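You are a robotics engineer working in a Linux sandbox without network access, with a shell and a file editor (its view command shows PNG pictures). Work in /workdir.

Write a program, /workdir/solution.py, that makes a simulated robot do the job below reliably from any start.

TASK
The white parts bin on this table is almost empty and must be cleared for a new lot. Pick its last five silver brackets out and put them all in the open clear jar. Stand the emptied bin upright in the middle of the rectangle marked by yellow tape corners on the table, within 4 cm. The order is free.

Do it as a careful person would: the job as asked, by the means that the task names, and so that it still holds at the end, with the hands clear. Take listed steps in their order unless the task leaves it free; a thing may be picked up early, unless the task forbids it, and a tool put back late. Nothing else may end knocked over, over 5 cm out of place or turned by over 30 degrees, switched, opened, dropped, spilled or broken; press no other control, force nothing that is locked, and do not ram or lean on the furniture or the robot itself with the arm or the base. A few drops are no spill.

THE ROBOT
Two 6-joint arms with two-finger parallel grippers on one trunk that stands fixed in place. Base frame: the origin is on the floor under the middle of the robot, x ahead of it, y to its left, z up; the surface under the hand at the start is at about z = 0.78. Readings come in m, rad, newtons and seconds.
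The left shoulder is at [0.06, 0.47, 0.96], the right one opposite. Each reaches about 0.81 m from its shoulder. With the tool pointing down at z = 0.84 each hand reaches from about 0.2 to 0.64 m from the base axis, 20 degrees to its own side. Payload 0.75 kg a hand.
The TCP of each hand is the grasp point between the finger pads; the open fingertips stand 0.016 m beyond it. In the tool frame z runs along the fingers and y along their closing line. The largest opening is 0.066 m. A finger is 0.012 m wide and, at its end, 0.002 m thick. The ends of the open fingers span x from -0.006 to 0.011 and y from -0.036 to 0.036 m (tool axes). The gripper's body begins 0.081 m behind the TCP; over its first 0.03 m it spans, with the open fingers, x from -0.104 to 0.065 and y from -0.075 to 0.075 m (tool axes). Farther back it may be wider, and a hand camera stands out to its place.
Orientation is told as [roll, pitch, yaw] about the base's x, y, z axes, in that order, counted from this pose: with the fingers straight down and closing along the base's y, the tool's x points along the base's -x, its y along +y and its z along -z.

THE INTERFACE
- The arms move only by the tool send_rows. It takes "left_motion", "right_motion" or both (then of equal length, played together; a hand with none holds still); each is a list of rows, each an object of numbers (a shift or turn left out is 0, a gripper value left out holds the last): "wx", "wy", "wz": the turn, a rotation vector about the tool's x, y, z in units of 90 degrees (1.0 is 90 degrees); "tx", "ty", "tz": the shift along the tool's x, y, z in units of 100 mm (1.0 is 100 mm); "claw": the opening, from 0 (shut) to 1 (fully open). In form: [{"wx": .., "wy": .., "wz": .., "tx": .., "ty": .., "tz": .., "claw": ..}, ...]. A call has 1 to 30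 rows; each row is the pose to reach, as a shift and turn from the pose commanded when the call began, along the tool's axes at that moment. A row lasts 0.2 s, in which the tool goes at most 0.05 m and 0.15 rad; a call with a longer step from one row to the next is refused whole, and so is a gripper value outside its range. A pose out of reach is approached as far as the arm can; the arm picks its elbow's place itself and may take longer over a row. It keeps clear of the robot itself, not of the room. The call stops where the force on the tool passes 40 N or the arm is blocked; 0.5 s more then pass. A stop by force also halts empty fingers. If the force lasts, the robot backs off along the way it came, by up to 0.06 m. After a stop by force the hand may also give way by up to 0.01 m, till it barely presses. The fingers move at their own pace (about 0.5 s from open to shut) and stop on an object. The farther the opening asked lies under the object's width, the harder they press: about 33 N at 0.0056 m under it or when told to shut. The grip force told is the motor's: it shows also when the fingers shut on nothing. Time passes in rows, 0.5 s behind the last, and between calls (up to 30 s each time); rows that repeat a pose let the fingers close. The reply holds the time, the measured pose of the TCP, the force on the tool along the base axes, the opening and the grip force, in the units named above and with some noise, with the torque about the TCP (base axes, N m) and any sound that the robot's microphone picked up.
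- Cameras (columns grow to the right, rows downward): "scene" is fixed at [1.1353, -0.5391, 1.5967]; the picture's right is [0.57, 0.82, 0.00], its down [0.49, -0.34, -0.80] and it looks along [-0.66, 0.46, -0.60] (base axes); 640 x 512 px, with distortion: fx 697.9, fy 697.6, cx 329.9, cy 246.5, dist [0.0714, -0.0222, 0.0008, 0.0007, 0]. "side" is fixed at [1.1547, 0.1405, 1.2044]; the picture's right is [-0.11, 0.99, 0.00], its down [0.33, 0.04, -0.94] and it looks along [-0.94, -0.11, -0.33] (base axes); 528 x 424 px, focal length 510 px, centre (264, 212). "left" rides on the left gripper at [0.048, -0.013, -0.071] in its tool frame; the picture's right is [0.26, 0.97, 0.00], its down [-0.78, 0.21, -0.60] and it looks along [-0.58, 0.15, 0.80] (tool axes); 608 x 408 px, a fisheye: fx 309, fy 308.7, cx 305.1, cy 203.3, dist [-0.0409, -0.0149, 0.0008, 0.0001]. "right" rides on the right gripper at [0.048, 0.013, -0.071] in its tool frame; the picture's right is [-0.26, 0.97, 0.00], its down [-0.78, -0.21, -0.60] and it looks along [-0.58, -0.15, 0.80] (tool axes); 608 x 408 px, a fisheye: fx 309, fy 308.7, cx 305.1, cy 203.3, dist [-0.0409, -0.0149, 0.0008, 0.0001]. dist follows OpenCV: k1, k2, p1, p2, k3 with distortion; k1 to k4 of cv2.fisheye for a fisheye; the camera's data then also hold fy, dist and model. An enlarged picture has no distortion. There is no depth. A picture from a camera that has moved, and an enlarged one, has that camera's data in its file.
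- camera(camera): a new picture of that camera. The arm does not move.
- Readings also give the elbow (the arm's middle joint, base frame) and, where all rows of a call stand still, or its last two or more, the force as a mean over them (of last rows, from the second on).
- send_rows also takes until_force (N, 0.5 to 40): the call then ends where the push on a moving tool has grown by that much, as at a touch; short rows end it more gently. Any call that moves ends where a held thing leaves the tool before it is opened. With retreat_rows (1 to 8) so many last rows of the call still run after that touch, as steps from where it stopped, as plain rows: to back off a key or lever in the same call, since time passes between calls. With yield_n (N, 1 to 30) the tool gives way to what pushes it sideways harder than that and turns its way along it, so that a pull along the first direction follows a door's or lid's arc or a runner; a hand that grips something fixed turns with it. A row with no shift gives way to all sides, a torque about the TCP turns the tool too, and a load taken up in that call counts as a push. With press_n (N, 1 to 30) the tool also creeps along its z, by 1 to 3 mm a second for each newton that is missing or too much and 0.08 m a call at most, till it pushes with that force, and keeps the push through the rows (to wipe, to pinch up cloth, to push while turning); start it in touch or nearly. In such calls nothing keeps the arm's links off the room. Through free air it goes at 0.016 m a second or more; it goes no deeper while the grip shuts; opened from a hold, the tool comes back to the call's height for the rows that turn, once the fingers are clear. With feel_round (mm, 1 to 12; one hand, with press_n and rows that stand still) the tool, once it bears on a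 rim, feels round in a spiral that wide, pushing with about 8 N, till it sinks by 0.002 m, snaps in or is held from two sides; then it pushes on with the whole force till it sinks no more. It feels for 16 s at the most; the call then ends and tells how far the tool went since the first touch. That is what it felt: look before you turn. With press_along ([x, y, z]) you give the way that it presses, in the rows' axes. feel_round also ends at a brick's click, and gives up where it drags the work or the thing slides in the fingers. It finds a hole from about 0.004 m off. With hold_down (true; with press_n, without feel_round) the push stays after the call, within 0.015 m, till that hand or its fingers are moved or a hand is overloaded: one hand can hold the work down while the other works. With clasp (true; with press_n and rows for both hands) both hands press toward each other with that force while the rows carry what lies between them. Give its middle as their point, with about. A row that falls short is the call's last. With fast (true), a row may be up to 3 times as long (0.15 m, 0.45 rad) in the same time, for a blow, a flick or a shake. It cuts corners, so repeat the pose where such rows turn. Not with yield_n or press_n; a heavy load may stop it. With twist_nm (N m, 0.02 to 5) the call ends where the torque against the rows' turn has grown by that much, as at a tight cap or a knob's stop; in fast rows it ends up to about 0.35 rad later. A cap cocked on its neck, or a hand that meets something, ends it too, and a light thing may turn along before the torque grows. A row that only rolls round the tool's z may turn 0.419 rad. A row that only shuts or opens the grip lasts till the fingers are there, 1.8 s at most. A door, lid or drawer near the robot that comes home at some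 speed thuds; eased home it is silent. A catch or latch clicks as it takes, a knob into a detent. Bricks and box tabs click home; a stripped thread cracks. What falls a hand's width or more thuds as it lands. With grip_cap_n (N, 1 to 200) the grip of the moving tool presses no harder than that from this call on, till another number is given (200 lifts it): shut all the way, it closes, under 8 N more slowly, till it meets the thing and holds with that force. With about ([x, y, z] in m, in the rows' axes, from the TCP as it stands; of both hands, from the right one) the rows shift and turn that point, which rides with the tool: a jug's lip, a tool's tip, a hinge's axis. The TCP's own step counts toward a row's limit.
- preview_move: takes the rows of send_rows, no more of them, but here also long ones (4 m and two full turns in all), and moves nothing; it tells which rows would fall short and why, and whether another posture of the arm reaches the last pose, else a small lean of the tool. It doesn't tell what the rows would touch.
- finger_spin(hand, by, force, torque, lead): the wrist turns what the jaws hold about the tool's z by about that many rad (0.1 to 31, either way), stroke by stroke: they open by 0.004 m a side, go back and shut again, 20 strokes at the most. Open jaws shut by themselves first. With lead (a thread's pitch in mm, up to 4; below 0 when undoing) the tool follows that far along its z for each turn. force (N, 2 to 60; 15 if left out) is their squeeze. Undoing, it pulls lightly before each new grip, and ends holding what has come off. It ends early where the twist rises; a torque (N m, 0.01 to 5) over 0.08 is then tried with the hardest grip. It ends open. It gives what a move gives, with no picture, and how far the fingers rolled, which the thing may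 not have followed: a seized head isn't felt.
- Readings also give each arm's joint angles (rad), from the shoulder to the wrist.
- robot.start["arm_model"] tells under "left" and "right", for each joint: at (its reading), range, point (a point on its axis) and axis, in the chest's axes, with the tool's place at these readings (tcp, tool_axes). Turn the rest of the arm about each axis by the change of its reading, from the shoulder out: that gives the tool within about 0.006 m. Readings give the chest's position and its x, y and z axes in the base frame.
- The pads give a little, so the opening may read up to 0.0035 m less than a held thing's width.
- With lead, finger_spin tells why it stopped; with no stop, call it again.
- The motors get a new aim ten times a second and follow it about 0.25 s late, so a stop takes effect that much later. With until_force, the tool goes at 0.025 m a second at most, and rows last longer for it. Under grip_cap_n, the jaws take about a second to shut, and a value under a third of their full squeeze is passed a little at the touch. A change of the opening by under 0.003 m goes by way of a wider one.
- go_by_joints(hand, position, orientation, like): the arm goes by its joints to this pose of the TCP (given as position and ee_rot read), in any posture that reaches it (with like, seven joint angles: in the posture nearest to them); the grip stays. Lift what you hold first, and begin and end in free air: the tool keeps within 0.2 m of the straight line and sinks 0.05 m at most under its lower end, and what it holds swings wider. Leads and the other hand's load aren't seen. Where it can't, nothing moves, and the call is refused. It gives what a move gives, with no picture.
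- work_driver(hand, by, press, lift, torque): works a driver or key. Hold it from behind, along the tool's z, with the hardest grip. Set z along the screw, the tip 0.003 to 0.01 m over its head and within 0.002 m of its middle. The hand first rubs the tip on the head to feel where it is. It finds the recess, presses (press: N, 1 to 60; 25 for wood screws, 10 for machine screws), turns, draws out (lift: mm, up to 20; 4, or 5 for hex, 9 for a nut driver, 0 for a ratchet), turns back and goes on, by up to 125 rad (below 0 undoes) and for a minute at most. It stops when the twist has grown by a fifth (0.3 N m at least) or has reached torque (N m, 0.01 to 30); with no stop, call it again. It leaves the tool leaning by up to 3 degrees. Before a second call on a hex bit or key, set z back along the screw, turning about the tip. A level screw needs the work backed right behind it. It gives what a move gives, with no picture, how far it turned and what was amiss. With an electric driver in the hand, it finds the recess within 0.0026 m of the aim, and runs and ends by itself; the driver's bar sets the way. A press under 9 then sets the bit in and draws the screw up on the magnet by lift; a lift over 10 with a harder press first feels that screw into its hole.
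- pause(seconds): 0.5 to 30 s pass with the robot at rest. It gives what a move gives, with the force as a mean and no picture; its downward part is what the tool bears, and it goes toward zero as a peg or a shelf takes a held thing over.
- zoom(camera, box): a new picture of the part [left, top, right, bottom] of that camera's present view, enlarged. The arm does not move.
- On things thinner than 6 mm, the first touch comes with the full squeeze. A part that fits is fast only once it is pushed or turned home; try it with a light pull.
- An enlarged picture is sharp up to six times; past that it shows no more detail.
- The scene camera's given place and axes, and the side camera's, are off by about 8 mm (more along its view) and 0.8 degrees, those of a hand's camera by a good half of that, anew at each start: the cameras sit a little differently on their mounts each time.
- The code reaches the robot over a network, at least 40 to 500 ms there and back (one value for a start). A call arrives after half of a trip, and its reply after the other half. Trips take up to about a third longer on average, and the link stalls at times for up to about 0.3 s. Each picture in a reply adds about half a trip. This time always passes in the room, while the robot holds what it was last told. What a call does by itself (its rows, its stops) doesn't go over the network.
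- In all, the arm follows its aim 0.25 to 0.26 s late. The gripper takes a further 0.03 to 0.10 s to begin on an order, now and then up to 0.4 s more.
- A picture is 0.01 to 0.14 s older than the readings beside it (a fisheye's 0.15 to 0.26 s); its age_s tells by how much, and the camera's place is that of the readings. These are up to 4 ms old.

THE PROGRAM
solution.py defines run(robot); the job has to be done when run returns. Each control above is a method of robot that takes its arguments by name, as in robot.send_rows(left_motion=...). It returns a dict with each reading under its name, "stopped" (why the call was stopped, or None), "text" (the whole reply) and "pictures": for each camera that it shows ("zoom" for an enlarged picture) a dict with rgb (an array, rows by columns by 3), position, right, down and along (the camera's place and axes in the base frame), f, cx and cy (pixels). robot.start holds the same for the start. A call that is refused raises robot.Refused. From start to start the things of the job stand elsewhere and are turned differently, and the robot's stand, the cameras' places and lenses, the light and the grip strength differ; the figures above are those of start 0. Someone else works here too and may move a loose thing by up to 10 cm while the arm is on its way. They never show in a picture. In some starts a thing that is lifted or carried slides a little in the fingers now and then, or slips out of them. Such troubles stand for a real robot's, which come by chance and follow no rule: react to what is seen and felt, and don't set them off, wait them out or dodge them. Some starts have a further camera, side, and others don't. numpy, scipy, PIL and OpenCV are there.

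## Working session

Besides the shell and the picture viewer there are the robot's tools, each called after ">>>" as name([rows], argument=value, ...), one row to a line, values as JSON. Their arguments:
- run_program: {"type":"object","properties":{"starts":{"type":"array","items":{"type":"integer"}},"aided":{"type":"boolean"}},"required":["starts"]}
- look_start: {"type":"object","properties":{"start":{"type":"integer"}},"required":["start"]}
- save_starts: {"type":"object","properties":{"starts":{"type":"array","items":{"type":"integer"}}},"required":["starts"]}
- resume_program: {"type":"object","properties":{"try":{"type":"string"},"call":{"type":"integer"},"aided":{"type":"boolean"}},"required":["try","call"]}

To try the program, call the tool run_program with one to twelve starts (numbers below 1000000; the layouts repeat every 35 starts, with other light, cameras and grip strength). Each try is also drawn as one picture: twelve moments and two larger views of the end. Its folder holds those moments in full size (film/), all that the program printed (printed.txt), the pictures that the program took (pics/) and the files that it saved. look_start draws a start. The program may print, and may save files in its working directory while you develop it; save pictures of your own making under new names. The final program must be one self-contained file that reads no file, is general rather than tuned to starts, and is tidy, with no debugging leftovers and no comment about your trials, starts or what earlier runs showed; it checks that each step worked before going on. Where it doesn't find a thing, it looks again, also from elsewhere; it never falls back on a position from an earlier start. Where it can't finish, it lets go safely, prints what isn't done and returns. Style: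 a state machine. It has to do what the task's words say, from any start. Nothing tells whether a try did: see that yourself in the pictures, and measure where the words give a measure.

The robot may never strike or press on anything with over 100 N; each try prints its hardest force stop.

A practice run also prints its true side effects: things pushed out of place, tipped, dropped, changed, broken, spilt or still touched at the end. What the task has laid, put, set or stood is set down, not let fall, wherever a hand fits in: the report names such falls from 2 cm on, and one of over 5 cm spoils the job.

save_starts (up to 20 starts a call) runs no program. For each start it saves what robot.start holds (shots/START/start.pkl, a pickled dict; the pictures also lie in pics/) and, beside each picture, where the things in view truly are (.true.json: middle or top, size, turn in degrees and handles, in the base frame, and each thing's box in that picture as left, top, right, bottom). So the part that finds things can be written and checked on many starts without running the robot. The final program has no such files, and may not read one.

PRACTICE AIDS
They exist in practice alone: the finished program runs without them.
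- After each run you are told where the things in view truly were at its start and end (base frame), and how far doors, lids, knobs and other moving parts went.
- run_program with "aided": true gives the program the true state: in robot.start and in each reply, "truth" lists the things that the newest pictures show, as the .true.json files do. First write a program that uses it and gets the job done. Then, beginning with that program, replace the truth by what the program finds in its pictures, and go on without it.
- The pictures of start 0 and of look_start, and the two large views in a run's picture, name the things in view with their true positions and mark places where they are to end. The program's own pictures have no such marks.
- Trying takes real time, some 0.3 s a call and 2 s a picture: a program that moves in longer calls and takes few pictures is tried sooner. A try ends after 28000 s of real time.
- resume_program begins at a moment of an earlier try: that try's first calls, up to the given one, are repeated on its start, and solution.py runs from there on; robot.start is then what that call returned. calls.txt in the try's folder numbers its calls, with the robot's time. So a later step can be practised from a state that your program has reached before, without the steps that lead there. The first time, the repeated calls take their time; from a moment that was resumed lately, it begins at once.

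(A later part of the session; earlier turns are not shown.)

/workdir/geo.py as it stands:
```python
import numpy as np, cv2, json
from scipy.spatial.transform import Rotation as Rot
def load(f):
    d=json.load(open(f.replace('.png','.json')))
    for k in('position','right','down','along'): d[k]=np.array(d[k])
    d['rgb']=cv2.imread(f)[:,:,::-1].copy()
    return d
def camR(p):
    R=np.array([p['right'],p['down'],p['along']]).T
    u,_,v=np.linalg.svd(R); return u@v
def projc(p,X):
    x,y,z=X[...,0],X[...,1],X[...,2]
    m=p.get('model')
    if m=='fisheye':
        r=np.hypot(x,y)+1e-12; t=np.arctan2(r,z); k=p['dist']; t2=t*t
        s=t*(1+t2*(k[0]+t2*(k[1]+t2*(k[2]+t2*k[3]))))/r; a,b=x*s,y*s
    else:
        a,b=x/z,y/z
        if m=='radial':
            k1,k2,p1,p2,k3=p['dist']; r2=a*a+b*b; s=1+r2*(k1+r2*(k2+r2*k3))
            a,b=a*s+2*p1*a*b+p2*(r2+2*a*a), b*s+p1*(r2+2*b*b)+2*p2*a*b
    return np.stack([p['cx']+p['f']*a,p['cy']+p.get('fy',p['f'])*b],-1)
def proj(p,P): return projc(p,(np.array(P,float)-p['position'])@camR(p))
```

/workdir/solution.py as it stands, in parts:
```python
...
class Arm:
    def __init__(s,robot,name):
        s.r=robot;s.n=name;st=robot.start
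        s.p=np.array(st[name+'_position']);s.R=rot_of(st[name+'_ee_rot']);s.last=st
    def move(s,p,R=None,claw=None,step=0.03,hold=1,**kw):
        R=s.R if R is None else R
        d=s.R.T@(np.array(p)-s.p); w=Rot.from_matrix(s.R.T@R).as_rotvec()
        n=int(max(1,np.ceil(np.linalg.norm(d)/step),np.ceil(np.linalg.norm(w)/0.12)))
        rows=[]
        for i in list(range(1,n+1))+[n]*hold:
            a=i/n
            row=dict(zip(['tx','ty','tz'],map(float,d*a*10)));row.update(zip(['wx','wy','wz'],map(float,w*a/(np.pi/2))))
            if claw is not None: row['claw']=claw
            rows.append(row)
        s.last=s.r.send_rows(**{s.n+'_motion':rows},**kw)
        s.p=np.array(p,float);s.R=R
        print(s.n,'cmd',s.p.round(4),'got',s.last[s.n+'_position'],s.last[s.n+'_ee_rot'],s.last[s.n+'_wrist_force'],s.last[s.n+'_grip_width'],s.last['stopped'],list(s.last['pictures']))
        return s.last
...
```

View /workdir/v/a.png

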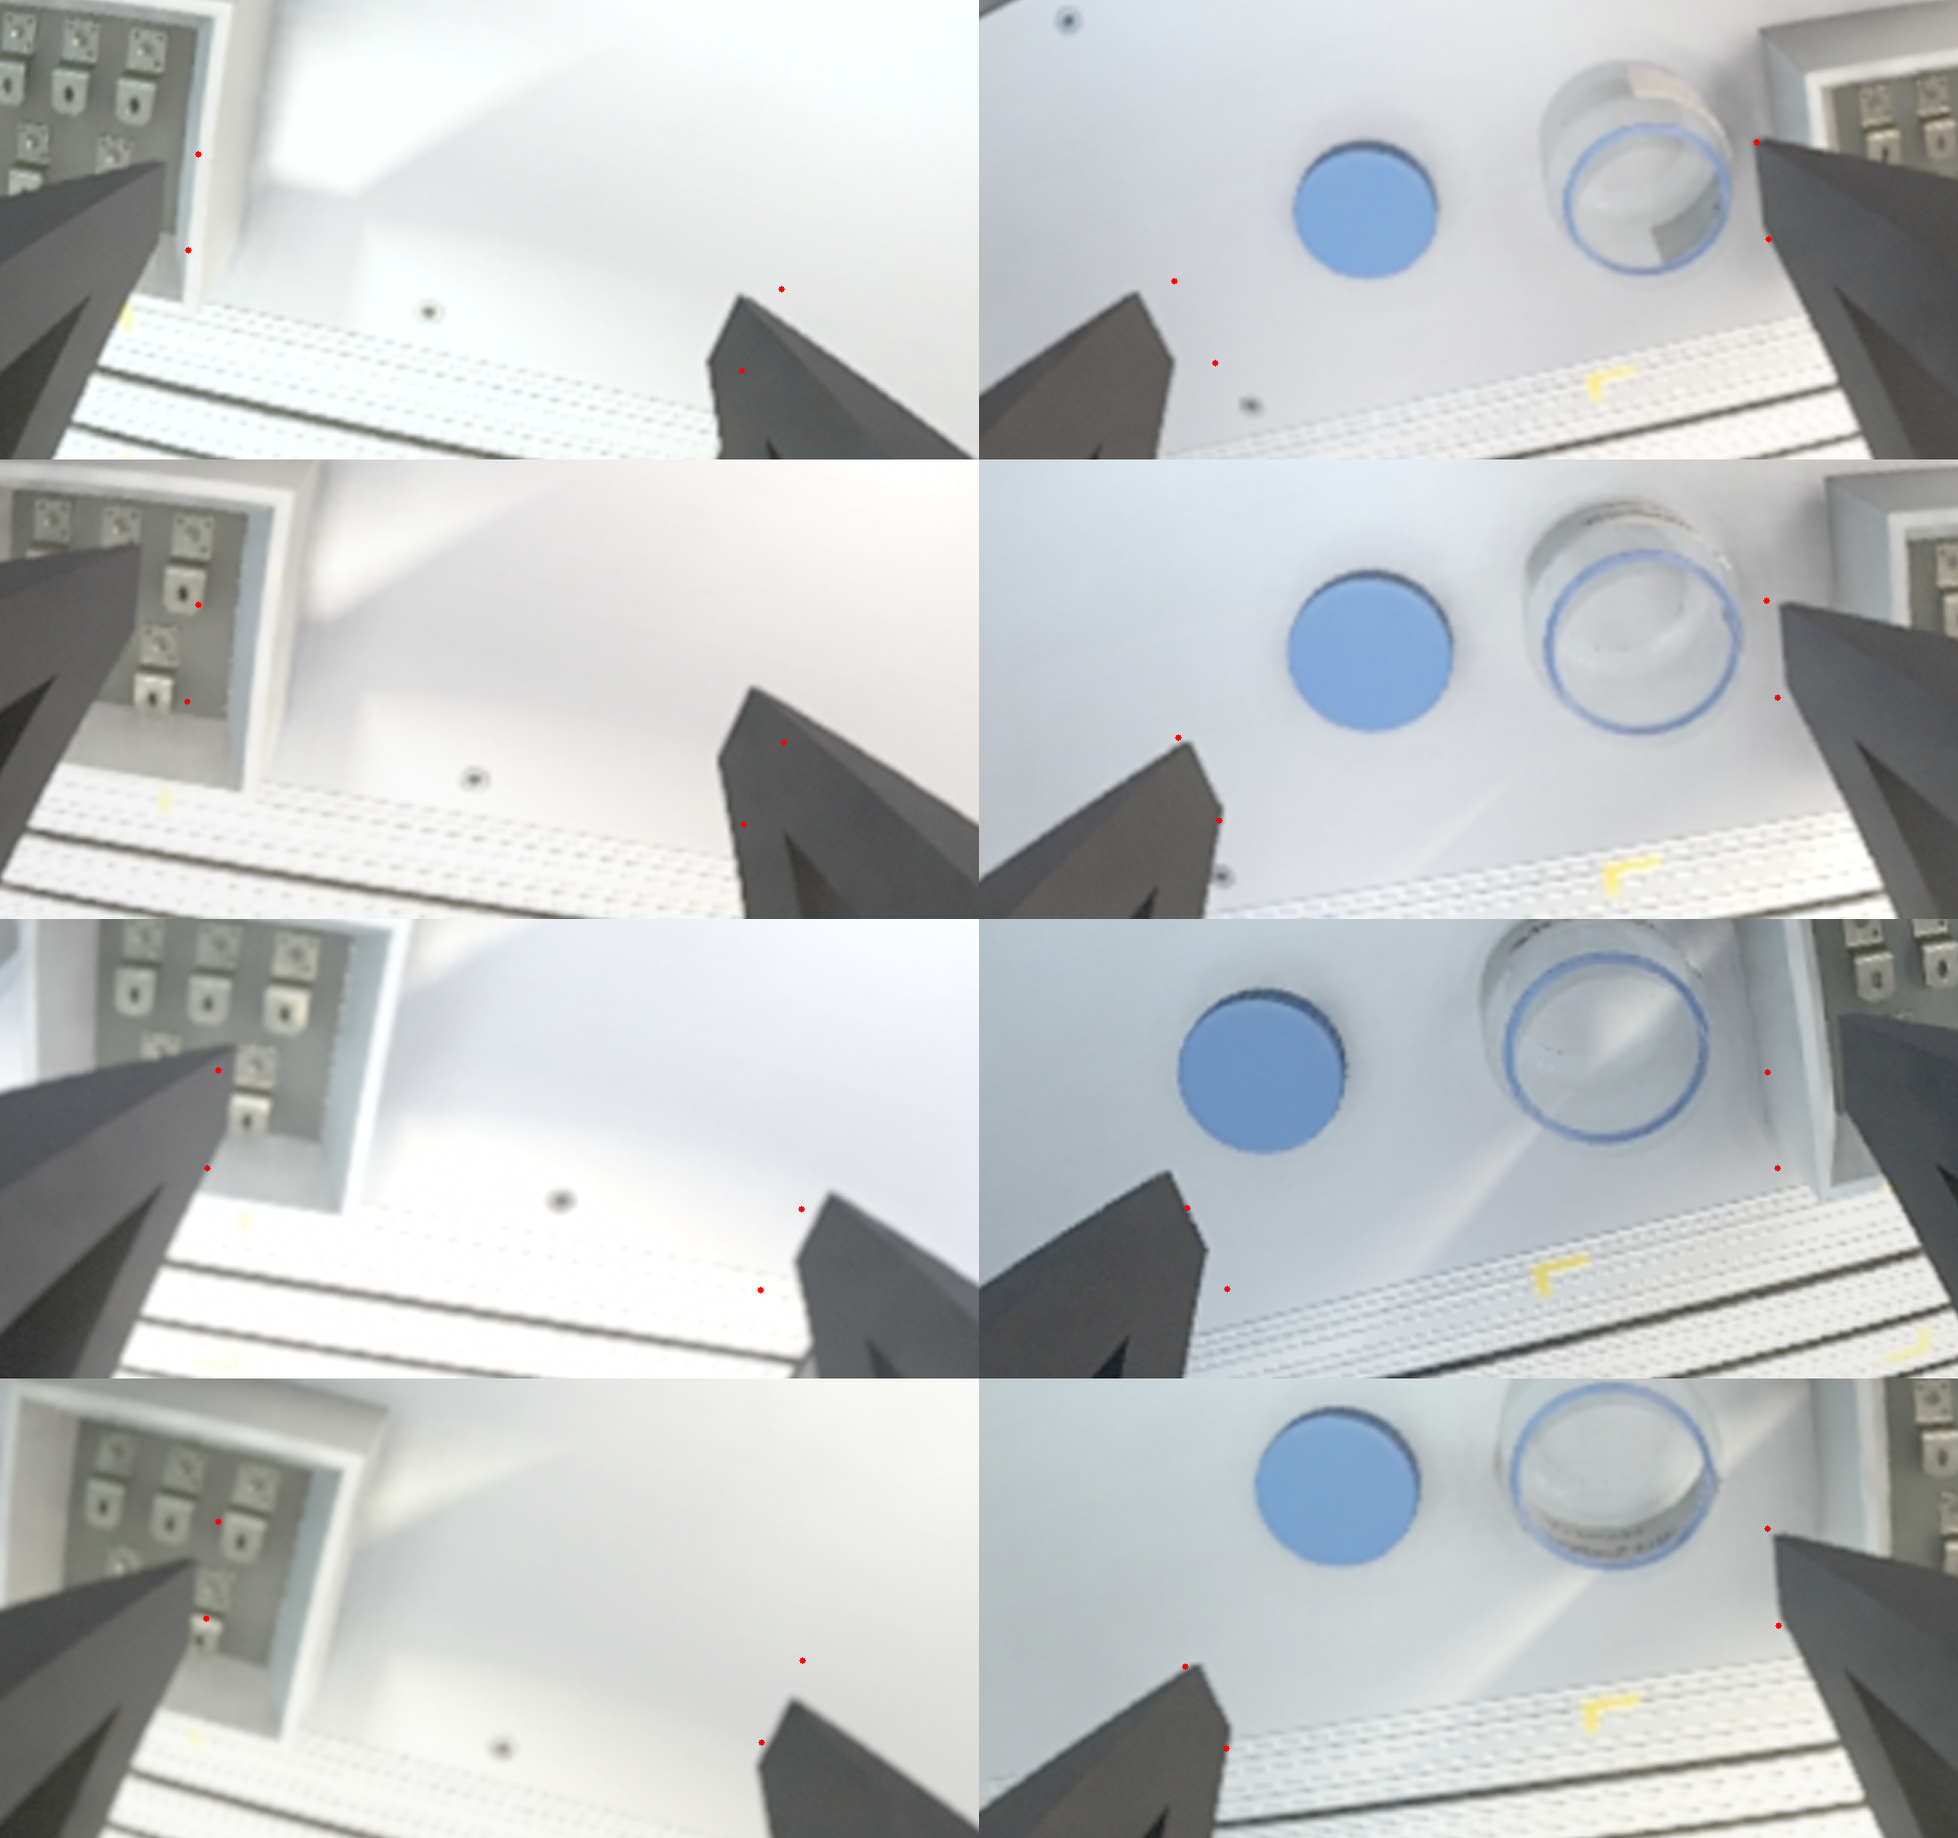

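```bash
cd /workdir; cat > fitfinger2.py <<'E'
from fitfinger import *
from scipy.sparse import lil_matrix
def model(m,w):
    xa,xb,t0,sx,sy,ix,iy,y0=m
    P=[];T=[];N=[]
    for sg in(-1,1):
        y=w/2+y0
        for a,d,L,n,out in (((xb,y,0.016),(1,0,0),(0.0015,xa-xb-0.0015),5,(0,-1,1)),((xa,y+t0,0.016),(sx,sy,-1),(0.002,0.032),12,(1,-0.3,0.3)),((xb,y,0.016),(ix,iy,-1),(0.002,0.045),12,(-0.3,-1,0))):
            s=np.linspace(*L,n)[:,None]; f=np.array([1,sg,1])
            P.append((np.array(a)+s*np.array(d))*f);T.append(np.tile(np.array(d)*f,(n,1)));N.append(np.tile(np.array(out)*f,(n,1)))
    return map(np.vstack,(P,T,N))
def nominal(h):
    sg=1 if h=='left' else -1
    L=[d for d in D if d[1]==h]
    R=Rot.from_matrix([d[3] for d in L]).mean().as_matrix(); t=np.median([d[4] for d in L],0)
    return R,t
NOM={h:nominal(h) for h in('left','right')}
print(NOM, [Rot.from_matrix(v[0]).as_rotvec() for v in NOM.values()])
def pj(p,h,e,P):
    R,t=NOM[h]; return projc(p,(P-t-e[:3])@(Rot.from_rotvec(e[3:]).as_matrix()@R))
def frame(p,h,e,P,T,N):
    u=pj(p,h,e,P); t=pj(p,h,e,P+1e-4*T)-u; n=np.c_[-t[:,1],t[:,0]]; n/=np.linalg.norm(n,axis=1)[:,None]
    n*=np.sign(((pj(p,h,e,P+1e-4*N)-u)*n).sum(1))[:,None]; return u,n
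for f,w in (('014',0),('016',0.013),('019',0.0259),('021',0.0461),('023',0.0659)):
    D.append((0,'left',load(f'runs/004_start0/pics/{f}_left.png'),None,None,w))
D=[d for d in D if d[5]>0.01]
G=[cv2.GaussianBlur(d[2]['rgb'].mean(2).astype('float32'),(0,0),0.7) for d in D]
m=np.array([0.005,-0.005,0.002,0.35,0.48,-0.35,0.04,0]);keys=sorted(set(d[:2] for d in D)); E=np.zeros((len(keys),6))
for d,g in zip(D,G):
    if d[5]<0.06: continue
    P,T,N=model(m,d[5]); u,n=frame(d[2],d[1],np.zeros(6),P,T,N); best=-1e9; lg=np.log(cv2.GaussianBlur(g,(0,0),2)+10)
    gr=np.mgrid[-12:13:1,-12:13:1,-14:15:2].reshape(3,-1).T*1e-3
    R,t=NOM[d[1]]; U=projc(d[2],(P[None]-t-gr[:,None])@R)
    sm=lambda U:map_coordinates(lg,[U[...,1],U[...,0]],order=0,mode='nearest')
    sc=np.clip(sm(U+4*n)-sm(U-4*n),-1,0.7).mean(1); E[keys.index(d[:2]),:3]=gr[sc.argmax()]
for rng in(7,5,3,3):
    M=[]
    for d,g in zip(D,G):
        P,T,N=model(m,d[5]); u,n=frame(d[2],d[1],E[keys.index(d[:2])],P,T,N)
        s=np.arange(-rng,rng+.1,0.1); U=u[:,None]+s[None,:,None]*n[:,None]
        sm=lambda U:map_coordinates(g,[U[...,1],U[...,0]],order=1,mode='nearest')
        gr=sm(U+n[:,None])-sm(U-n[:,None]); k=gr.argmax(1)
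        M.append((u+s[k][:,None]*n,n,gr.max(1)>10))
    def res(x):
        r=[]
        for d,(q,n,ok) in zip(D,M):
            P,_,_=model(x[:8],d[5]); e=x[8:].reshape(-1,6)[keys.index(d[:2])]
            r.append(((pj(d[2],d[1],e,P)-q)*n).sum(1)*ok/0.3)
        return np.r_[np.concatenate(r),(x[8:].reshape(-1,6)/[.004,.004,.004,.006,.006,.006]).ravel()]
    S=lil_matrix((58*len(D)+E.size,8+E.size)); S[:58*len(D),:8]=1
    for i,d in enumerate(D): k=keys.index(d[:2]); S[58*i:58*i+58,8+6*k:14+6*k]=1
    for i in range(E.size): S[58*len(D)+i,8+i]=1
    s=least_squares(res,np.r_[m,E.ravel()],jac_sparsity=S,loss='soft_l1',x_scale='jac',max_nfev=25,tr_options=dict(atol=1e-10,btol=1e-10,maxiter=2000))
    m=s.x[:8];E=s.x[8:].reshape(-1,6); r=s.fun[:58*len(D)].reshape(-1,58)*0.3
    print(m.round(5),np.median(np.abs(r)),np.sort(np.abs(r).mean(1))[-4:]); print(E.mean(0).round(4),E.std(0).round(4),np.abs(E).max(0).round(4))
print(np.median(r,0).round(1))
print(E[keys.index((0,'left'))],E[keys.index((1,'left'))])
pickle.dump(dict(zip(keys,E)),open('mounts.pkl','wb'))
E
time python3 fitfinger2.py
```

```text
{'left': (array([[ 2.55957862e-01, -7.75763066e-01, -5.76781795e-01],
       [ 9.66687940e-01,  2.05419818e-01,  1.52699463e-01],
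       [ 2.38073400e-05, -5.96652633e-01,  8.02499617e-01]]), array([ 0.04813437, -0.01226273, -0.07062008])), 'right': (array([[-2.56499942e-01, -7.75793961e-01, -5.76499358e-01],
       [ 9.66544238e-01, -2.05801194e-01, -1.53095084e-01],
       [ 1.25985489e-04, -5.96481013e-01,  8.02627177e-01]]), array([ 0.04772396,  0.01278574, -0.07108181]))} [array([-0.54371416, -0.41851805,  1.2642859 ]), array([-0.44781289, -0.58238263,  1.75973449])]
[ 4.5400e-03 -5.0100e-03  4.5300e-03  2.2805e-01  3.0547e-01 -3.1353e-01
  7.7660e-02 -1.0000e-04] 0.33722503299682227 [2.00730908 2.03475556 2.24788509 2.54115007]
[-0.0032  0.0002  0.0008 -0.0018 -0.001   0.0003] [0.0037 0.0031 0.0052 0.0056 0.0071 0.0109] [0.0105 0.0104 0.0147 0.0165 0.0267 0.0475]
[ 6.4900e-03 -3.1700e-03  2.7700e-03  2.1136e-01  3.9425e-01 -3.5858e-01
  9.8150e-02  4.0000e-05] 0.1606788553782158 [0.90324899 0.91141933 0.91250251 1.16269256]
[-0.0013  0.0001 -0.0019 -0.0019  0.     -0.0015] [0.0038 0.0033 0.0049 0.0084 0.0059 0.0131] [0.0095 0.009  0.0159 0.0456 0.0195 0.0632]
[ 7.6300e-03 -2.0800e-03  2.2900e-03  2.0807e-01  4.1088e-01 -3.5643e-01
  9.7400e-02  5.0000e-05] 0.15564759769639933 [0.65122229 0.68164939 0.68934358 0.70371553]
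[-0.0001 -0.0001 -0.0018 -0.0022 -0.0002 -0.0032] [0.0039 0.0036 0.0049 0.0123 0.0063 0.0224] [0.0116 0.0157 0.0166 0.0833 0.0184 0.1708]
[ 7.6400e-03 -2.1100e-03  2.1600e-03  2.0943e-01  4.0624e-01 -3.5394e-01
  9.6170e-02  6.0000e-05] 0.1511436985772364 [0.52743479 0.60146706 0.64658857 0.72018796]
[-0.0001 -0.     -0.0018 -0.002  -0.0004 -0.0029] [0.0038 0.0035 0.0048 0.0112 0.0064 0.0202] [0.0106 0.014  0.0165 0.0703 0.0197 0.1523]
[-0.1  0.   0.   0.  -0.  -0.  -0.1  0.   0.   0.  -0.  -0.  -0.   0.
  0.   0.   0.  -0.   0.   0.   0.1  0.   0.   0.   0.   0.  -0.   0.
 -0.  -0.  -0.  -0.   0.   0.   0.   0.1 -0.   0.   0.   0.   0.  -0.
 -0.   0.  -0.1  0.  -0.  -0.  -0.1 -0.   0.  -0.   0.  -0.  -0.   0.
  0.1 -0. ]
[ 0.00480683  0.00330537 -0.0026263  -0.0063414   0.00942303 -0.00561557] [-0.00407892  0.00607775 -0.00030994 -0.0105909   0.00286912 -0.00314349]
real	0m21.573s
user	0m21.451s
sys	0m0.288s
```

```bash
cd /workdir; mkdir -p src; cat > src/core.py <<'E'
import cv2
import numpy as np
from scipy.ndimage import map_coordinates
from scipy.spatial.transform import Rotation

TABLE_Z = 0.78
BIN_HALF = np.array([0.060, 0.0635])
BIN_MOUTH_HALF = np.array([0.0545, 0.0582])
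BIN_FLOOR_HALF = np.array([0.0417, 0.0455])
BIN_HEIGHT, BIN_FLOOR = 0.066, 0.040
RING_RADIUS, RING_Z, JAR_TOP = 0.0305, 0.069, 0.083
FULL_OPENING = 0.066
TIP = np.array([0.0028, 0.0, 0.016])
TOOL_DOWN = np.diag([-1.0, 1.0, -1.0])
UP = np.array([0.0, 0.0, 1.0])


def turn(vector):
    return Rotation.from_rotvec(vector).as_matrix()


def turn_between(a, b):
    return Rotation.from_matrix(b @ a.T).as_rotvec()


def unit(v):
    return v / (np.linalg.norm(v, axis=-1, keepdims=True) + 1e-12)


def sample(image, pixels, outside=np.nan):
    return map_coordinates(image, [pixels[..., 1], pixels[..., 0]], order=1, cval=outside)


class Pose:
    def __init__(self, position, axes=np.eye(3)):
        self.p, self.R = np.array(position, float), np.array(axes, float)

    def __call__(self, points):
        return np.asarray(points) @ self.R.T + self.p

    def __matmul__(self, other):
        return Pose(self(other.p), self.R @ other.R)

    def inverse(self):
        return Pose(-self.R.T @ self.p, self.R.T)

    def nudged(self, step):
        return Pose(self.p + step[:3], turn(step[3:]) @ self.R)

    @property
    def yaw(self):
        return np.arctan2(self.R[1, 0] - self.R[0, 1], self.R[0, 0] + self.R[1, 1])


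class View:
    def __init__(self, picture):
        self.lens, self.rgb = picture, picture["rgb"].astype(np.float32)
        axes = np.array([picture["right"], picture["down"], picture["along"]]).T
        self.pose = Pose(picture["position"], Rotation.from_matrix(axes).as_matrix())
        self.grey = self.rgb.mean(2)
        self.clear = np.ones(self.grey.shape, np.float32)

    def project(self, points):
        local = (np.asarray(points) - self.pose.p) @ self.pose.R
        x, y, z = local[..., 0], local[..., 1], local[..., 2]
        lens = self.lens
        if lens.get("model") == "fisheye":
            r = np.hypot(x, y) + 1e-12
            angle = np.minimum(np.arctan2(r, z), 1.5)
            scale = angle * np.polyval([*lens["dist"][::-1], 1], angle ** 2) / r
            a, b = x * scale, y * scale
        else:
            a, b = x / np.maximum(z, 1e-3), y / np.maximum(z, 1e-3)
            if "dist" in lens:
                k1, k2, p1, p2, k3 = lens["dist"]
                r2 = np.minimum(a * a + b * b, 1.5)
                scale = np.polyval([k3, k2, k1, 1], r2)
                a, b = (a * scale + 2 * p1 * a * b + p2 * (r2 + 2 * a * a),
                        b * scale + p1 * (r2 + 2 * b * b) + 2 * p2 * a * b)
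        return np.stack([lens["cx"] + lens["f"] * a, lens["cy"] + lens.get("fy", lens["f"]) * b], -1)

    def shows(self, points):
        return sample(self.clear, self.project(points), 0.0) > 0.99


class Outline:
    def __init__(self, *parts):
        self.points, self.along, self.across = (np.vstack(column) for column in zip(*parts))


def line(start, end, across, count):
    start, end = np.array(start, float), np.array(end, float)
    return np.linspace(start, end, count), np.tile(unit(end - start), (count, 1)), np.tile(across, (count, 1))


def rectangle(half, z, count):
    a, b = half
    k = 0.92
    return ([line((s * a, -k * b, z), (s * a, k * b, z), (s, 0, 0), count) for s in (-1, 1)]
            + [line((-k * a, s * b, z), (k * a, s * b, z), (0, s, 0), count) for s in (-1, 1)])


def edge_normals(view, outline, pose):
    pixels = view.project(pose(outline.points))
    along = view.project(pose(outline.points + 1e-4 * outline.along)) - pixels
    across = view.project(pose(outline.points + 1e-4 * outline.across)) - pixels
    normals = unit(along[:, ::-1] * [-1, 1])
    return pixels, normals * np.sign((normals * across).sum(1))[:, None]


def fit_outline(view, image, outline, guess, spread, visible, reaches=(12, 8, 5, 3, 2), least=0.03):
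    pose, spread = guess, np.array(spread, float)
    for reach in reaches:
        pixels, normals = edge_normals(view, outline, pose)
        offsets = np.arange(-reach - 1, reach + 1.01, 0.25)
        probes = pixels[:, None] + offsets[:, None] * normals[:, None]
        profile = sample(image, probes)
        rise = np.nan_to_num(profile[:, 8:] - profile[:, :-8])
        rise *= sample(view.clear, probes[:, 4:-4], 0.0) > 0.99
        offsets = offsets[4:-4]
        best = (rise * (1 - 0.5 * (offsets / reach) ** 2)).argmax(1)
        near = np.abs(offsets - offsets[best][:, None]) <= 1.25
        peak = (rise * near).max(1)
        mass = np.maximum(rise * near - 0.7 * peak[:, None], 0) + 1e-9
        targets = pixels + ((mass * offsets).sum(1) / mass.sum(1))[:, None] * normals
        seen = visible(pose) & view.shows(pose(outline.points))
        weights = seen * (peak > least) * np.clip(peak / (3 * least), 0, 1)

        def misses(at):
            return ((view.project(at(outline.points)) - targets) * normals).sum(1)

        for _ in range(4):
            miss = misses(pose)
            slope = np.array([misses(pose.nudged(1e-5 * e)) - miss for e in np.eye(6)]).T / 1e-5
            w = weights / (1 + (miss / (0.25 * reach)) ** 2)
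            drift = np.r_[pose.p - guess.p, turn_between(guess.R, pose.R)]
            pose = pose.nudged(-np.linalg.solve(slope.T @ (w[:, None] * slope) + np.diag(spread ** -2),
                                                slope.T @ (w * miss) + drift / spread ** 2))
    return pose, (weights > 0) & (np.abs(misses(pose)) < 1.2), seen


def finger_outline(opening):
    parts = []
    for s in (-1, 1):
        y = opening / 2
        parts += [line((-0.0006, s * y, 0.016), (0.0061, s * y, 0.016), (0, -s, 1), 6),
                  line((0.0081, s * (y + 0.003), 0.014), (0.0143, s * (y + 0.0152), -0.016), (1, -0.3 * s, 0.3), 12),
                  line((-0.0028, s * (y + 0.0002), 0.014), (-0.018, s * (y + 0.0043), -0.029), (-0.3, -s, 0), 12)]
    return Outline(*parts)


def finger_hull(side, opening):
    sections = [(0.016, -0.0021, 0.0076, 0.0, 0.0022), (-0.026, -0.017, 0.0165, 0.003, 0.0195),
                (-0.040, -0.022, 0.032, 0.004, 0.022), (-0.060, -0.022, 0.032, 0.004, 0.022)]
    return np.array([(x, side * (opening / 2 + y), z)
                     for z, x0, x1, y0, y1 in sections for x in (x0, x1) for y in (y0, y1)])


BIN_OUTLINE = Outline(*rectangle(BIN_FLOOR_HALF, BIN_FLOOR, 20), *rectangle(BIN_MOUTH_HALF, BIN_HEIGHT, 20))


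def shading(view):
    return np.log(cv2.GaussianBlur(view.grey, (0, 0), 0.8) + 25)


def bin_edges_in_sight(view, pose):
    eye, points = pose.inverse()(view.pose.p), BIN_OUTLINE.points
    at_rim = points + (eye - points) * ((BIN_HEIGHT - points[:, 2]) / (eye[2] - points[:, 2]))[:, None]
    return (points[:, 2] > BIN_FLOOR) | (np.abs(at_rim[:, :2]) < BIN_MOUTH_HALF - 0.0025).all(1)
E
cat > src/arm0.py <<'E'
class Arm:
    def __init__(s,robot,name):
        s.robot,s.name=robot,name; s.last=robot.start
        v=View(robot.start['pictures'][name]); s.mount=s.tool.inverse()@v.pose; s.nominal=s.mount; s.cmd=s.tool
    @property
    def tool(s): return Pose(s.last[s.name+'_position'],Rotation.from_euler('xyz',s.last[s.name+'_ee_rot']).as_matrix()@TOOL_DOWN)
    @property
    def width(s): return s.last[s.name+'_grip_width']
    def move(s,p,R=None,claw=None,step=0.03,hold=1,**kw):
        R=s.cmd.R if R is None else R
        d=s.cmd.R.T@(np.array(p)-s.cmd.p); w=Rotation.from_matrix(s.cmd.R.T@R).as_rotvec()
        n=int(max(1,np.ceil(np.linalg.norm(d)/step),np.ceil(np.linalg.norm(w)/0.12)))
        rows=[]
        for i in list(range(1,n+1))+[n]*hold:
            a=i/n
            row=dict(zip(['tx','ty','tz'],map(float,d*a*10)));row.update(zip(['wx','wy','wz'],map(float,w*a/(np.pi/2))))
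            if claw is not None: row['claw']=claw
            rows.append(row)
        s.last=s.robot.send_rows(**{s.name+'_motion':rows},**kw)
        s.cmd=Pose(p,R)
        extra=[l for l in s.last['text'].split('\n') if not l.startswith(('left_','right_','chest','time','left joints','right joints'))]
        print('  ',s.name,'cmd',s.cmd.p.round(4),'err mm',((s.tool.p-s.cmd.p)*1000).round(1),'deg',np.degrees(turn_between(s.cmd.R,s.tool.R)).round(1),s.last[s.name+'_wrist_force'],s.width,s.last[s.name+'_grip_force'],s.last['stopped'],extra)
    def raw(s):
        v=View(s.robot.camera(camera=s.name)['pictures'][s.name]); return v
    def calibrate(s,v):
        tool=v.pose@s.nominal.inverse(); o=finger_outline(s.width); im=shading(v)
        u,n=edge_normals(v,o,tool); sh=np.mgrid[-13:14:1.5,-13:14:1.5,-16:17:2].reshape(3,-1).T*1e-3
        U=v.project(tool(o.points[None]+sh[:,None])); b=cv2.GaussianBlur(im,(0,0),2)
        sc=np.clip(np.nan_to_num(sample(b,U+4*n)-sample(b,U-4*n)),-1,0.7).mean(1)
        g=tool@Pose(sh[sc.argmax()])
        pose,good,seen=fit_outline(v,im,o,g,[.004]*3+[.006]*3,lambda p:True,(6,4,3,2))
        s.mount=pose.inverse()@v.pose
        print('calib',s.name,good.mean(),((s.mount.p-s.nominal.p)*1000).round(1),np.degrees(turn_between(s.nominal.R,s.mount.R)).round(2))
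    def look(s):
        v=s.raw(); v.tool=v.pose@s.nominal.inverse(); v.dt=v.tool.p-s.tool.p; v.pose=v.tool@s.mount; mask_fingers(v,s.width); return v
def mask_fingers(v,w):
    hidden=np.zeros(v.grey.shape,np.uint8)
    for side in(-1,1):
        h=finger_hull(side,w).reshape(-1,4,3)
        for a,b in zip(h[:-1],h[1:]):
            pts=np.linspace(a,b,7)
            for c,d in zip(pts[:-1],pts[1:]):
                cv2.fillConvexPoly(hidden,cv2.convexHull(v.project(v.tool(np.r_[c,d])).round().astype(np.int32)),1)
    if v.lens.get('model')=='fisheye':
        y,x=np.indices(hidden.shape); hidden[np.hypot(x-v.lens['cx'],y-v.lens['cy'])>305]=1
    v.clear=1-cv2.dilate(hidden,np.ones((7,7),np.uint8)).astype(np.float32)
def search_bin(v,guess):
    im=cv2.GaussianBlur(shading(v),(0,0),2); o=BIN_OUTLINE
    u,n=edge_normals(v,o,guess); sh=np.mgrid[-30:31:2.,-30:31:2.,-12:13:6.].reshape(3,-1).T*1e-3
    U=v.project(guess(o.points)[None]+sh[:,None]); ok=(sample(v.clear,U+4*n,0)>.99)&(sample(v.clear,U-4*n,0)>.99)&bin_edges_in_sight(v,guess)
    sc=(np.clip(np.nan_to_num(sample(im,U+4*n)-sample(im,U-4*n)),-.3,.4)*ok).mean(1)
    g=Pose(guess.p+sh[sc.argmax()],guess.R)
    return fit_outline(v,shading(v),o,g,[.01]*3+[.07]*3,lambda p:bin_edges_in_sight(v,p))
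def draw(v,o,pose,good,seen,name):
    im=v.rgb[:,:,::-1].copy(); im[v.clear<.5]+=(40,0,0); im=cv2.resize(im.clip(0,255).astype('uint8'),None,fx=2,fy=2)
    for u,g,s in zip(v.project(pose(o.points)),good,seen):
        if s: cv2.circle(im,tuple((u*2+.5).round().astype(int)),2,(0,255,0) if g else (0,0,255),-1)
    cv2.imwrite(name,im)
def lean(pitch,roll=0,yaw=0): return turn([roll,0,0])@turn([0,-pitch,0])@turn([0,0,yaw])@TOOL_DOWN
E
cat > probe3.py <<'E'
def run(robot):
    np.set_printoptions(suppress=True,linewidth=200)
    T={t['name']:t for t in robot.start['truth']}
    b=np.array(T['white parts bin']['centre']); b[2]=0.78
    L=Arm(robot,'left');Rr=Arm(robot,'right')
    Rr.move([0.3,-0.25,1.05],TOOL_DOWN)
    L.move([0.33,0.22,0.95],TOOL_DOWN); L.calibrate(L.raw())
    R=lean(0.2); k=0
    for dx,dy,z,R in [(0,0,.95,R),(0,0,.91,R),(0,0,.88,R),(-.02,0,.88,R),(-.02,.02,.88,R),(-.02,0,.88,R),(-.02,-.02,.88,R),(-.02,0,.88,R),(0,0,.88,R),(0,0,.86,R),(0,0,.88,R),(0,0,.88,lean(0.05)),(0,0,.88,lean(0.35)),(0,-.02,.88,lean(0.2,-0.2)),(0,0,.88,lean(0.2,0,0.5)),(0,0,.88,lean(0.2,0,-0.5)),(0,0,.88,R)]:
        L.move([b[0]+dx,b[1]+dy,z],R,claw=0.4,hold=2)
        v=L.look(); pose,good,seen=search_bin(v,Pose(b))
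        tip=v.tool(TIP); true_tip=pose.inverse()(tip)+b
        print('FIT',good.sum(),seen.sum(),'tip err',((true_tip-tip)*1000).round(1),'rot err',np.degrees(turn_between(pose.R,np.eye(3))).round(2),'cam dt',(v.dt*1000).round(1),L.last['left_joint angles'])
        if k in(0,3,9,14): draw(v,BIN_OUTLINE,pose,good,seen,f'dbg{k}.png')
        k+=1
E
cat src/core.py src/arm0.py probe3.py > solution.py
```

```text
(no output)
```

>>> run_program(starts=[0,1,32], aided=true)

```text
start 0: the program ran to its end; ended at 40 s after 37 calls; force stops 0; side effects: none; picture: runs/005_start0/film.png
truly, at the start (base frame, m): steel bracket middle [0.398, 0.1, 0.824], turned 0.0 degrees; sample jar middle [0.398, -0.031, 0.821], turned 178.0 degrees; steel bracket middle [0.398, 0.127, 0.824], turned 0.0 degrees; steel bracket middle [0.398, 0.073, 0.824], turned 0.0 degrees; steel bracket middle [0.442, 0.118, 0.824], turned 0.0 degrees; steel bracket middle [0.442, 0.082, 0.824], turned 0.0 degrees; white parts bin middle [0.42, 0.1, 0.813], turned -90.0 degrees; yellow tape marks top [0.578, 0.02, 0.78], turned -90.0 degrees; jar lid middle [0.4, -0.15, 0.787], turned -90.0 degrees; rusty bracket middle [0.65, 0.315, 0.784], turned -127.0 degrees; pocket tray middle [0.582, 0.48, 0.784], turned -90.0 degrees
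truly, at the end (base frame, m): steel bracket middle [0.398, 0.1, 0.824], turned 0.0 degrees; sample jar middle [0.398, -0.031, 0.821], turned 178.0 degrees; steel bracket middle [0.398, 0.127, 0.824], turned 0.0 degrees; steel bracket middle [0.398, 0.073, 0.824], turned 0.0 degrees; steel bracket middle [0.442, 0.118, 0.824], turned 0.0 degrees; steel bracket middle [0.442, 0.082, 0.824], turned 0.0 degrees; white parts bin middle [0.42, 0.1, 0.813], turned -90.0 degrees; yellow tape marks top [0.578, 0.02, 0.78], turned -90.0 degrees; jar lid middle [0.4, -0.15, 0.787], turned -90.0 degrees; rusty bracket middle [0.65, 0.315, 0.784], turned -127.0 degrees; cable tie middle [0.687, -0.128, 0.782], turned 140.0 degrees; black bracket middle [0.705, 0.365, 0.784], turned -65.0 degrees; pocket tray middle [0.582, 0.48, 0.784], turned -90.0 degrees; lamp head middle [0.665, -0.383, 1.235], turned to 45.0 degrees (shut -30.0, open 45.0)
truly, parts that move: lamp button slides from 0 (shut) to 2 (open) mm: -0 at the start, -0 to -0 on the way, -0 at the end; lamp head turns from -30 (shut) to 45 (open) degrees: 45 at the start, 45 to 45 on the way, 45 at the end
, 1.368, -0.178, 1.093, 0.983]
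   left cmd [0.4  0.1  0.88] err mm [ -1.1  -0.5 -13.4] deg [1.4 1.  0.2] [12.4, -16.4, -2.3] 0.0262 0.0 None []
FIT 53 76 tip err [-4.8  0.5  1.4] rot err [-1.13  1.12  0.11] cam dt [-0.1  0.2  0.1] [0.892, 0.55, 0.0, 1.438, -0.18, 1.063, 0.972]
   left cmd [0.42 0.1  0.88] err mm [ 0.1 -1.   2. ] deg [ 0.  -0.2  0. ] [-13.3, 14.2, -1.4] 0.0262 0.1 None []
FIT 94 113 tip err [-2.4  1.2  1.4] rot err [-1.8   1.82  0.09] cam dt [-0.2 -0.1 -0.1] [0.86, 0.555, 0.0, 1.377, -0.175, 1.082, 0.932]
   left cmd [0.42 0.1  0.86] err mm [ 1.7 -3.7  6.3] deg [-0.3 -0.3 -0.2] [3.0, -3.1, 6.2] 0.0262 0.1 None []
FIT 83 105 tip err [-2.4  0.8  1.2] rot err [-1.54  1.78  0.26] cam dt [0.3 0.2 0.1] [0.859, 0.583, 0.0, 1.384, -0.176, 1.042, 0.935]
   left cmd [0.42 0.1  0.88] err mm [ -1.6   1.4 -13.2] deg [1.2 0.9 0.1] [-4.1, 4.2, -7.2] 0.0262 0.1 None []
FIT 86 107 tip err [-2.4  1.1  1.2] rot err [-2.06  1.8   0.13] cam dt [-0.3  0.2  0.2] [0.859, 0.583, 0.0, 1.379, -0.175, 1.082, 0.932]
   left cmd [0.42 0.1  0.88] err mm [-0.6 -0.5  2.1] deg [-0.1 -0.4 -0.3] [-15.3, 14.8, -1.4] 0.0262 0.1 None []
FIT 95 110 tip err [-2.5 -0.2  2.6] rot err [-2.1   1.77 -0.24] cam dt [ 0.1  0.1 -0.3] [0.817, 0.616, 0.0, 1.258, -0.044, 1.229, 0.826]
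   left cmd [0.42 0.1  0.88] err mm [  0.7   2.3 -14.1] deg [1.3 1.1 0.2] [13.5, -15.6, -3.3] 0.0262 0.1 None []
FIT 62 106 tip err [  0.  -24.9  -8.4] rot err [-1.51  0.57 -0.5 ] cam dt [-0.2 -0.   0.2] [0.899, 0.541, 0.0, 1.482, -0.333, 0.951, 1.07]
   left cmd [0.42 0.08 0.88] err mm [ -4.2   2.6 -13.2] deg [ 1.8  1.2 -0.1] [-3.3, 1.8, -2.9] 0.0262 0.0 None []
FIT 77 105 tip err [-1.4 25.5  0.9] rot err [-1.06  0.49  0.28] cam dt [0.6 0.4 0.5] [0.836, 0.541, 0.0, 1.464, -0.028, 0.894, 0.867]
   left cmd [0.42 0.1  0.88] err mm [1.1 1.1 0.9] deg [ 0.  -0.3  0.1] [-5.0, 6.4, 0.6] 0.0262 0.0 None []
FIT 92 111 tip err [-2.5 -0.3  1.2] rot err [-1.37  2.03  0.01] cam dt [0.  0.6 0.4] [0.855, 0.553, 0.0, 1.382, -0.175, 1.077, 1.429]
   left cmd [0.42 0.1  0.88] err mm [0.1 0.6 0.9] deg [-0.  -0.  -0.1] [-9.9, 11.4, -0.5] 0.0262 0.1 None []
FIT 92 117 tip err [-2.3  1.5  1. ] rot err [-2.02  1.72 -0.13] cam dt [ 0.1 -0.1  0.2] [0.857, 0.555, 0.0, 1.381, -0.171, 1.08, 0.426]
   left cmd [0.42 0.1  0.88] err mm [0.1 1.1 1. ] deg [ 0.3 -0.1 -0.1] [-6.0, 6.9, -0.1] 0.0262 0.1 None []
FIT 91 111 tip err [-2.5  1.5  1.3] rot err [-2.22  1.83  0.08] cam dt [ 0.1 -0.1  0. ] [0.857, 0.557, 0.0, 1.379, -0.175, 1.086, 0.927]

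start 1: the program ran to its end; ended at 44 s after 37 calls; force stops 0; side effects: none; picture: runs/005_start1/film.png
truly, at the start (base frame, m): steel bracket middle [0.398, 0.05, 0.824], turned 0.0 degrees; sample jar middle [0.394, -0.101, 0.821], turned -115.0 degrees; steel bracket middle [0.398, 0.077, 0.824], turned 0.0 degrees; steel bracket middle [0.398, 0.023, 0.824], turned 0.0 degrees; steel bracket middle [0.442, 0.068, 0.824], turned 0.0 degrees; steel bracket middle [0.442, 0.032, 0.824], turned 0.0 degrees; white parts bin middle [0.42, 0.05, 0.813], turned -90.0 degrees; yellow tape marks top [0.578, -0.03, 0.78], turned -90.0 degrees; jar lid middle [0.4, -0.2, 0.787], turned -90.0 degrees; rusty bracket middle [0.65, 0.265, 0.784], turned -127.0 degrees
truly, at the end (base frame, m): steel bracket middle [0.398, 0.05, 0.824], turned 0.0 degrees; sample jar middle [0.394, -0.101, 0.821], turned -115.0 degrees; steel bracket middle [0.398, 0.077, 0.824], turned 0.0 degrees; steel bracket middle [0.398, 0.023, 0.824], turned 0.0 degrees; steel bracket middle [0.442, 0.068, 0.824], turned 0.0 degrees; steel bracket middle [0.442, 0.032, 0.824], turned 0.0 degrees; white parts bin middle [0.42, 0.05, 0.813], turned -90.0 degrees; yellow tape marks top [0.578, -0.03, 0.78], turned -90.0 degrees; jar lid middle [0.4, -0.2, 0.787], turned -90.0 degrees; rusty bracket middle [0.65, 0.265, 0.784], turned -127.0 degrees; cable tie middle [0.687, -0.178, 0.782], turned 140.0 degrees; black bracket middle [0.705, 0.315, 0.784], turned -65.0 degrees; pocket tray middle [0.582, 0.43, 0.784], turned -90.0 degrees
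05, 0.0, 1.107, -0.173, 1.218, 1.021]
   left cmd [0.4  0.05 0.88] err mm [ -2.2   0.2 -15.3] deg [1.4 1.1 0.3] [13.2, -19.8, -2.4] 0.0261 0.1 None []
FIT 74 87 tip err [ 1.   2.6 -0.7] rot err [ 1.1  -0.32 -1.97] cam dt [ 0.1  0.4 -0.2] [0.951, 0.686, 0.0, 1.203, -0.173, 1.175, 1.014]
   left cmd [0.42 0.05 0.88] err mm [-0.9 -0.6  1.6] deg [-0.1 -0.1  0. ] [-15.3, 18.5, -1.7] 0.0261 0.1 None []
FIT 66 81 tip err [ 1.4  2.5 -0.7] rot err [ 1.35  0.03 -1.56] cam dt [-0. -0. -0.] [0.922, 0.693, 0.0, 1.131, -0.169, 1.199, 0.974]
   left cmd [0.42 0.05 0.86] err mm [ 1.1 -3.2  6.8] deg [-0.4 -0.2 -0.2] [1.1, -3.2, 4.3] 0.0261 0.1 None []
FIT 53 91 tip err [  1.1 -32.5  -1. ] rot err [ 2.37 -0.34 -1.6 ] cam dt [-0.1  0.2 -0.3] [0.92, 0.716, 0.0, 1.141, -0.169, 1.159, 0.976]
   left cmd [0.42 0.05 0.88] err mm [ -2.1   2.  -12.1] deg [1.1 0.9 0.1] [-4.6, 7.1, -5.9] 0.0261 0.0 None []
FIT 58 73 tip err [ 0.9  2.4 -0.8] rot err [ 1.25  0.01 -1.57] cam dt [0.2 0.4 0. ] [0.92, 0.716, 0.0, 1.136, -0.169, 1.197, 0.974]
   left cmd [0.42 0.05 0.88] err mm [-0.8 -0.5  2.8] deg [-0.2 -0.1 -0.2] [-16.6, 19.4, -3.2] 0.0261 0.0 None []
FIT 75 88 tip err [ 1.   2.2 -0.4] rot err [ 1.01 -0.01 -1.75] cam dt [ 0.   0.3 -0.2] [0.878, 0.763, 0.0, 0.986, -0.038, 1.356, 0.88]
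   left cmd [0.42 0.05 0.88] err mm [ -1.2   1.3 -15.2] deg [1.3 1.4 0.1] [13.4, -20.2, -2.9] 0.0261 0.0 None []
FIT 49 88 tip err [  1.  -32.   -1.5] rot err [ 1.43 -1.14 -2.31] cam dt [ 0.1  0.4 -0.2] [0.962, 0.675, 0.0, 1.246, -0.319, 1.072, 1.091]
   left cmd [0.42 0.03 0.88] err mm [ -4.2   2.7 -18. ] deg [ 1.9  1.1 -0.2] [0.7, -2.5, -5.7] 0.0261 0.1 None []
FIT 57 93 tip err [-0.8 -6.7 16.4] rot err [-4.07  1.65 -2.7 ] cam dt [0.1 0.2 0.1] [0.902, 0.674, 0.0, 1.243, -0.047, 0.984, 0.939]
   left cmd [0.42 0.05 0.88] err mm [0.3 1.4 3.2] deg [-0.4 -0.1 -0.4] [-13.0, 18.4, -1.1] 0.0261 0.2 None []
FIT 74 86 tip err [ 0.9  1.6 -0.7] rot err [ 1.38  0.06 -1.8 ] cam dt [0.2 0.3 0.1] [0.915, 0.684, 0.0, 1.141, -0.166, 1.19, 1.461]
   left cmd [0.42 0.05 0.88] err mm [0.7 0.  2.5] deg [-0.3 -0.2  0.5] [-2.1, 3.4, 2.0] 0.0261 0.0 None []
FIT 49 101 tip err [-9.7 -9.5 15.6] rot err [ 6.16  1.59 -0.98] cam dt [-0.4  0.3 -0.1] [0.918, 0.693, 0.0, 1.129, -0.169, 1.199, 0.478]
   left cmd [0.42 0.05 0.88] err mm [0.6 0.1 2.7] deg [ 0.  -0.1  0. ] [-1.9, 3.4, 2.7] 0.0261 0.1 None []
FIT 64 80 tip err [ 1.1  2.3 -0.6] rot err [ 1.5   0.02 -1.54] cam dt [ 0.1  0.1 -0.2] [0.918, 0.693, 0.0, 1.127, -0.171, 1.203, 0.969]

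start 32: the program ran to its end; ended at 37 s after 37 calls; force stops 0; side effects: none; picture: runs/005_start32/film.png
truly, at the start (base frame, m): steel bracket middle [0.398, 0.05, 0.824], turned 0.0 degrees; sample jar middle [0.405, -0.109, 0.821], turned -84.0 degrees; steel bracket middle [0.398, 0.077, 0.824], turned 0.0 degrees; steel bracket middle [0.398, 0.023, 0.824], turned 0.0 degrees; steel bracket middle [0.442, 0.068, 0.824], turned 0.0 degrees; steel bracket middle [0.442, 0.032, 0.824], turned 0.0 degrees; white parts bin middle [0.42, 0.05, 0.813], turned -90.0 degrees; yellow tape marks top [0.578, -0.03, 0.78], turned -90.0 degrees; jar lid middle [0.4, -0.2, 0.787], turned -90.0 degrees; rusty bracket middle [0.65, 0.265, 0.784], turned -127.0 degrees
truly, at the end (base frame, m): steel bracket middle [0.398, 0.05, 0.824], turned 0.0 degrees; sample jar middle [0.405, -0.109, 0.821], turned -84.0 degrees; steel bracket middle [0.398, 0.077, 0.824], turned 0.0 degrees; steel bracket middle [0.398, 0.023, 0.824], turned 0.0 degrees; steel bracket middle [0.442, 0.068, 0.824], turned 0.0 degrees; steel bracket middle [0.442, 0.032, 0.824], turned 0.0 degrees; white parts bin middle [0.42, 0.05, 0.813], turned -90.0 degrees; yellow tape marks top [0.578, -0.03, 0.78], turned -90.0 degrees; jar lid middle [0.4, -0.2, 0.787], turned -90.0 degrees; rusty bracket middle [0.65, 0.265, 0.784], turned -127.0 degrees; cable tie middle [0.687, -0.178, 0.782], turned 140.0 degrees; black bracket middle [0.705, 0.315, 0.784], turned -65.0 degrees; pocket tray middle [0.582, 0.43, 0.784], turned -90.0 degrees
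 1.108, -0.175, 1.216, 1.021]
   left cmd [0.4  0.05 0.88] err mm [ -2.5  -0.1 -16.4] deg [1.4 1.  0.1] [14.4, -20.9, -2.3] 0.0261 0.1 None []
FIT 49 88 tip err [-2.8 26.   4. ] rot err [-1.71  0.04  4.71] cam dt [ 0.2 -0.2 -0.1] [0.955, 0.686, 0.0, 1.204, -0.175, 1.171, 1.014]
   left cmd [0.42 0.05 0.88] err mm [-0.4 -0.1  4.8] deg [-0.2 -0.2 -0. ] [-13.5, 18.1, -0.9] 0.0261 0.0 None []
FIT 89 116 tip err [-0.4 -2.   0.9] rot err [ 0.68 -0.99  5.41] cam dt [ 0.2 -0.1 -0.2] [0.92, 0.686, 0.0, 1.134, -0.171, 1.199, 0.972]
   left cmd [0.42 0.05 0.86] err mm [ 1.  -2.7  8.9] deg [-0.7 -0.5 -0.1] [1.8, -2.3, 5.1] 0.0261 0.2 None []
FIT 87 113 tip err [-0.1 -2.6  0.9] rot err [ 1.2  -1.12  5.41] cam dt [ 0.   0.  -0.3] [0.92, 0.709, 0.0, 1.148, -0.171, 1.154, 0.979]
   left cmd [0.42 0.05 0.88] err mm [-2.2  2.  -8.8] deg [0.9 0.6 0.2] [-1.5, 3.4, -4.1] 0.0261 0.1 None []
FIT 65 113 tip err [-0.5 26.5  1.9] rot err [-2.72 -0.4   4.88] cam dt [ 0.4 -0.3 -0.2] [0.92, 0.709, 0.0, 1.138, -0.171, 1.197, 0.976]
   left cmd [0.42 0.05 0.88] err mm [-2.  -0.6  5. ] deg [-0.3 -0.2 -0.1] [-15.6, 18.2, -2.0] 0.0261 0.0 None []
FIT 73 118 tip err [-0.4 26.2  1.5] rot err [-3.45 -0.5   5.08] cam dt [ 0.2  0.  -0. ] [0.88, 0.757, 0.0, 0.99, -0.038, 1.358, 0.883]
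   left cmd [0.42 0.05 0.88] err mm [ -1.    2.7 -16.7] deg [1.1 1.3 0.1] [13.9, -19.3, -3.8] 0.0261 0.1 None []
FIT 60 107 tip err [-1.  27.9  2. ] rot err [-2.57 -0.56  4.64] cam dt [ 0.1 -0.2 -0.4] [0.96, 0.67, 0.0, 1.26, -0.321, 1.058, 1.096]
   left cmd [0.42 0.03 0.88] err mm [ -4.1   2.2 -14.9] deg [1.6 1.1 0.1] [-1.1, -0.6, -5.2] 0.0261 0.1 None []
FIT 86 104 tip err [-0.6 -2.  -0.3] rot err [ 1.23 -0.4   5.28] cam dt [ 0.3 -0.2 -0.1] [0.902, 0.668, 0.0, 1.241, -0.045, 0.988, 0.941]
   left cmd [0.42 0.05 0.88] err mm [ 0.1 -0.5  4.6] deg [-0.2 -0.1  0.1] [-3.4, 5.6, 3.3] 0.0261 0.1 None []
FIT 93 120 tip err [ 0.3 -1.6  1.2] rot err [ 0.2  -0.72  5.23] cam dt [-0.1 -0.3 -0.5] [0.918, 0.691, 0.0, 1.124, -0.168, 1.206, 1.47]
   left cmd [0.42 0.05 0.88] err mm [ 0.3 -0.8  4.3] deg [-0.2 -0.2  0.5] [-3.8, 6.4, 1.9] 0.0261 0.0 None []
FIT 100 122 tip err [-0.8 -1.1  0.9] rot err [ 0.22 -0.79  5.25] cam dt [ 0.6 -0.3 -0.2] [0.92, 0.693, 0.0, 1.124, -0.173, 1.204, 0.48]
   left cmd [0.42 0.05 0.88] err mm [ 0.  -0.9  2.3] deg [-0.1 -0.2 -0. ] [-5.2, 5.9, 0.5] 0.0261 0.0 None []
FIT 90 116 tip err [-0.3 -2.3  0.7] rot err [ 0.89 -1.11  5.34] cam dt [ 0.4 -0.2 -0.2] [0.92, 0.693, 0.0, 1.129, -0.171, 1.199, 0.972]
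```

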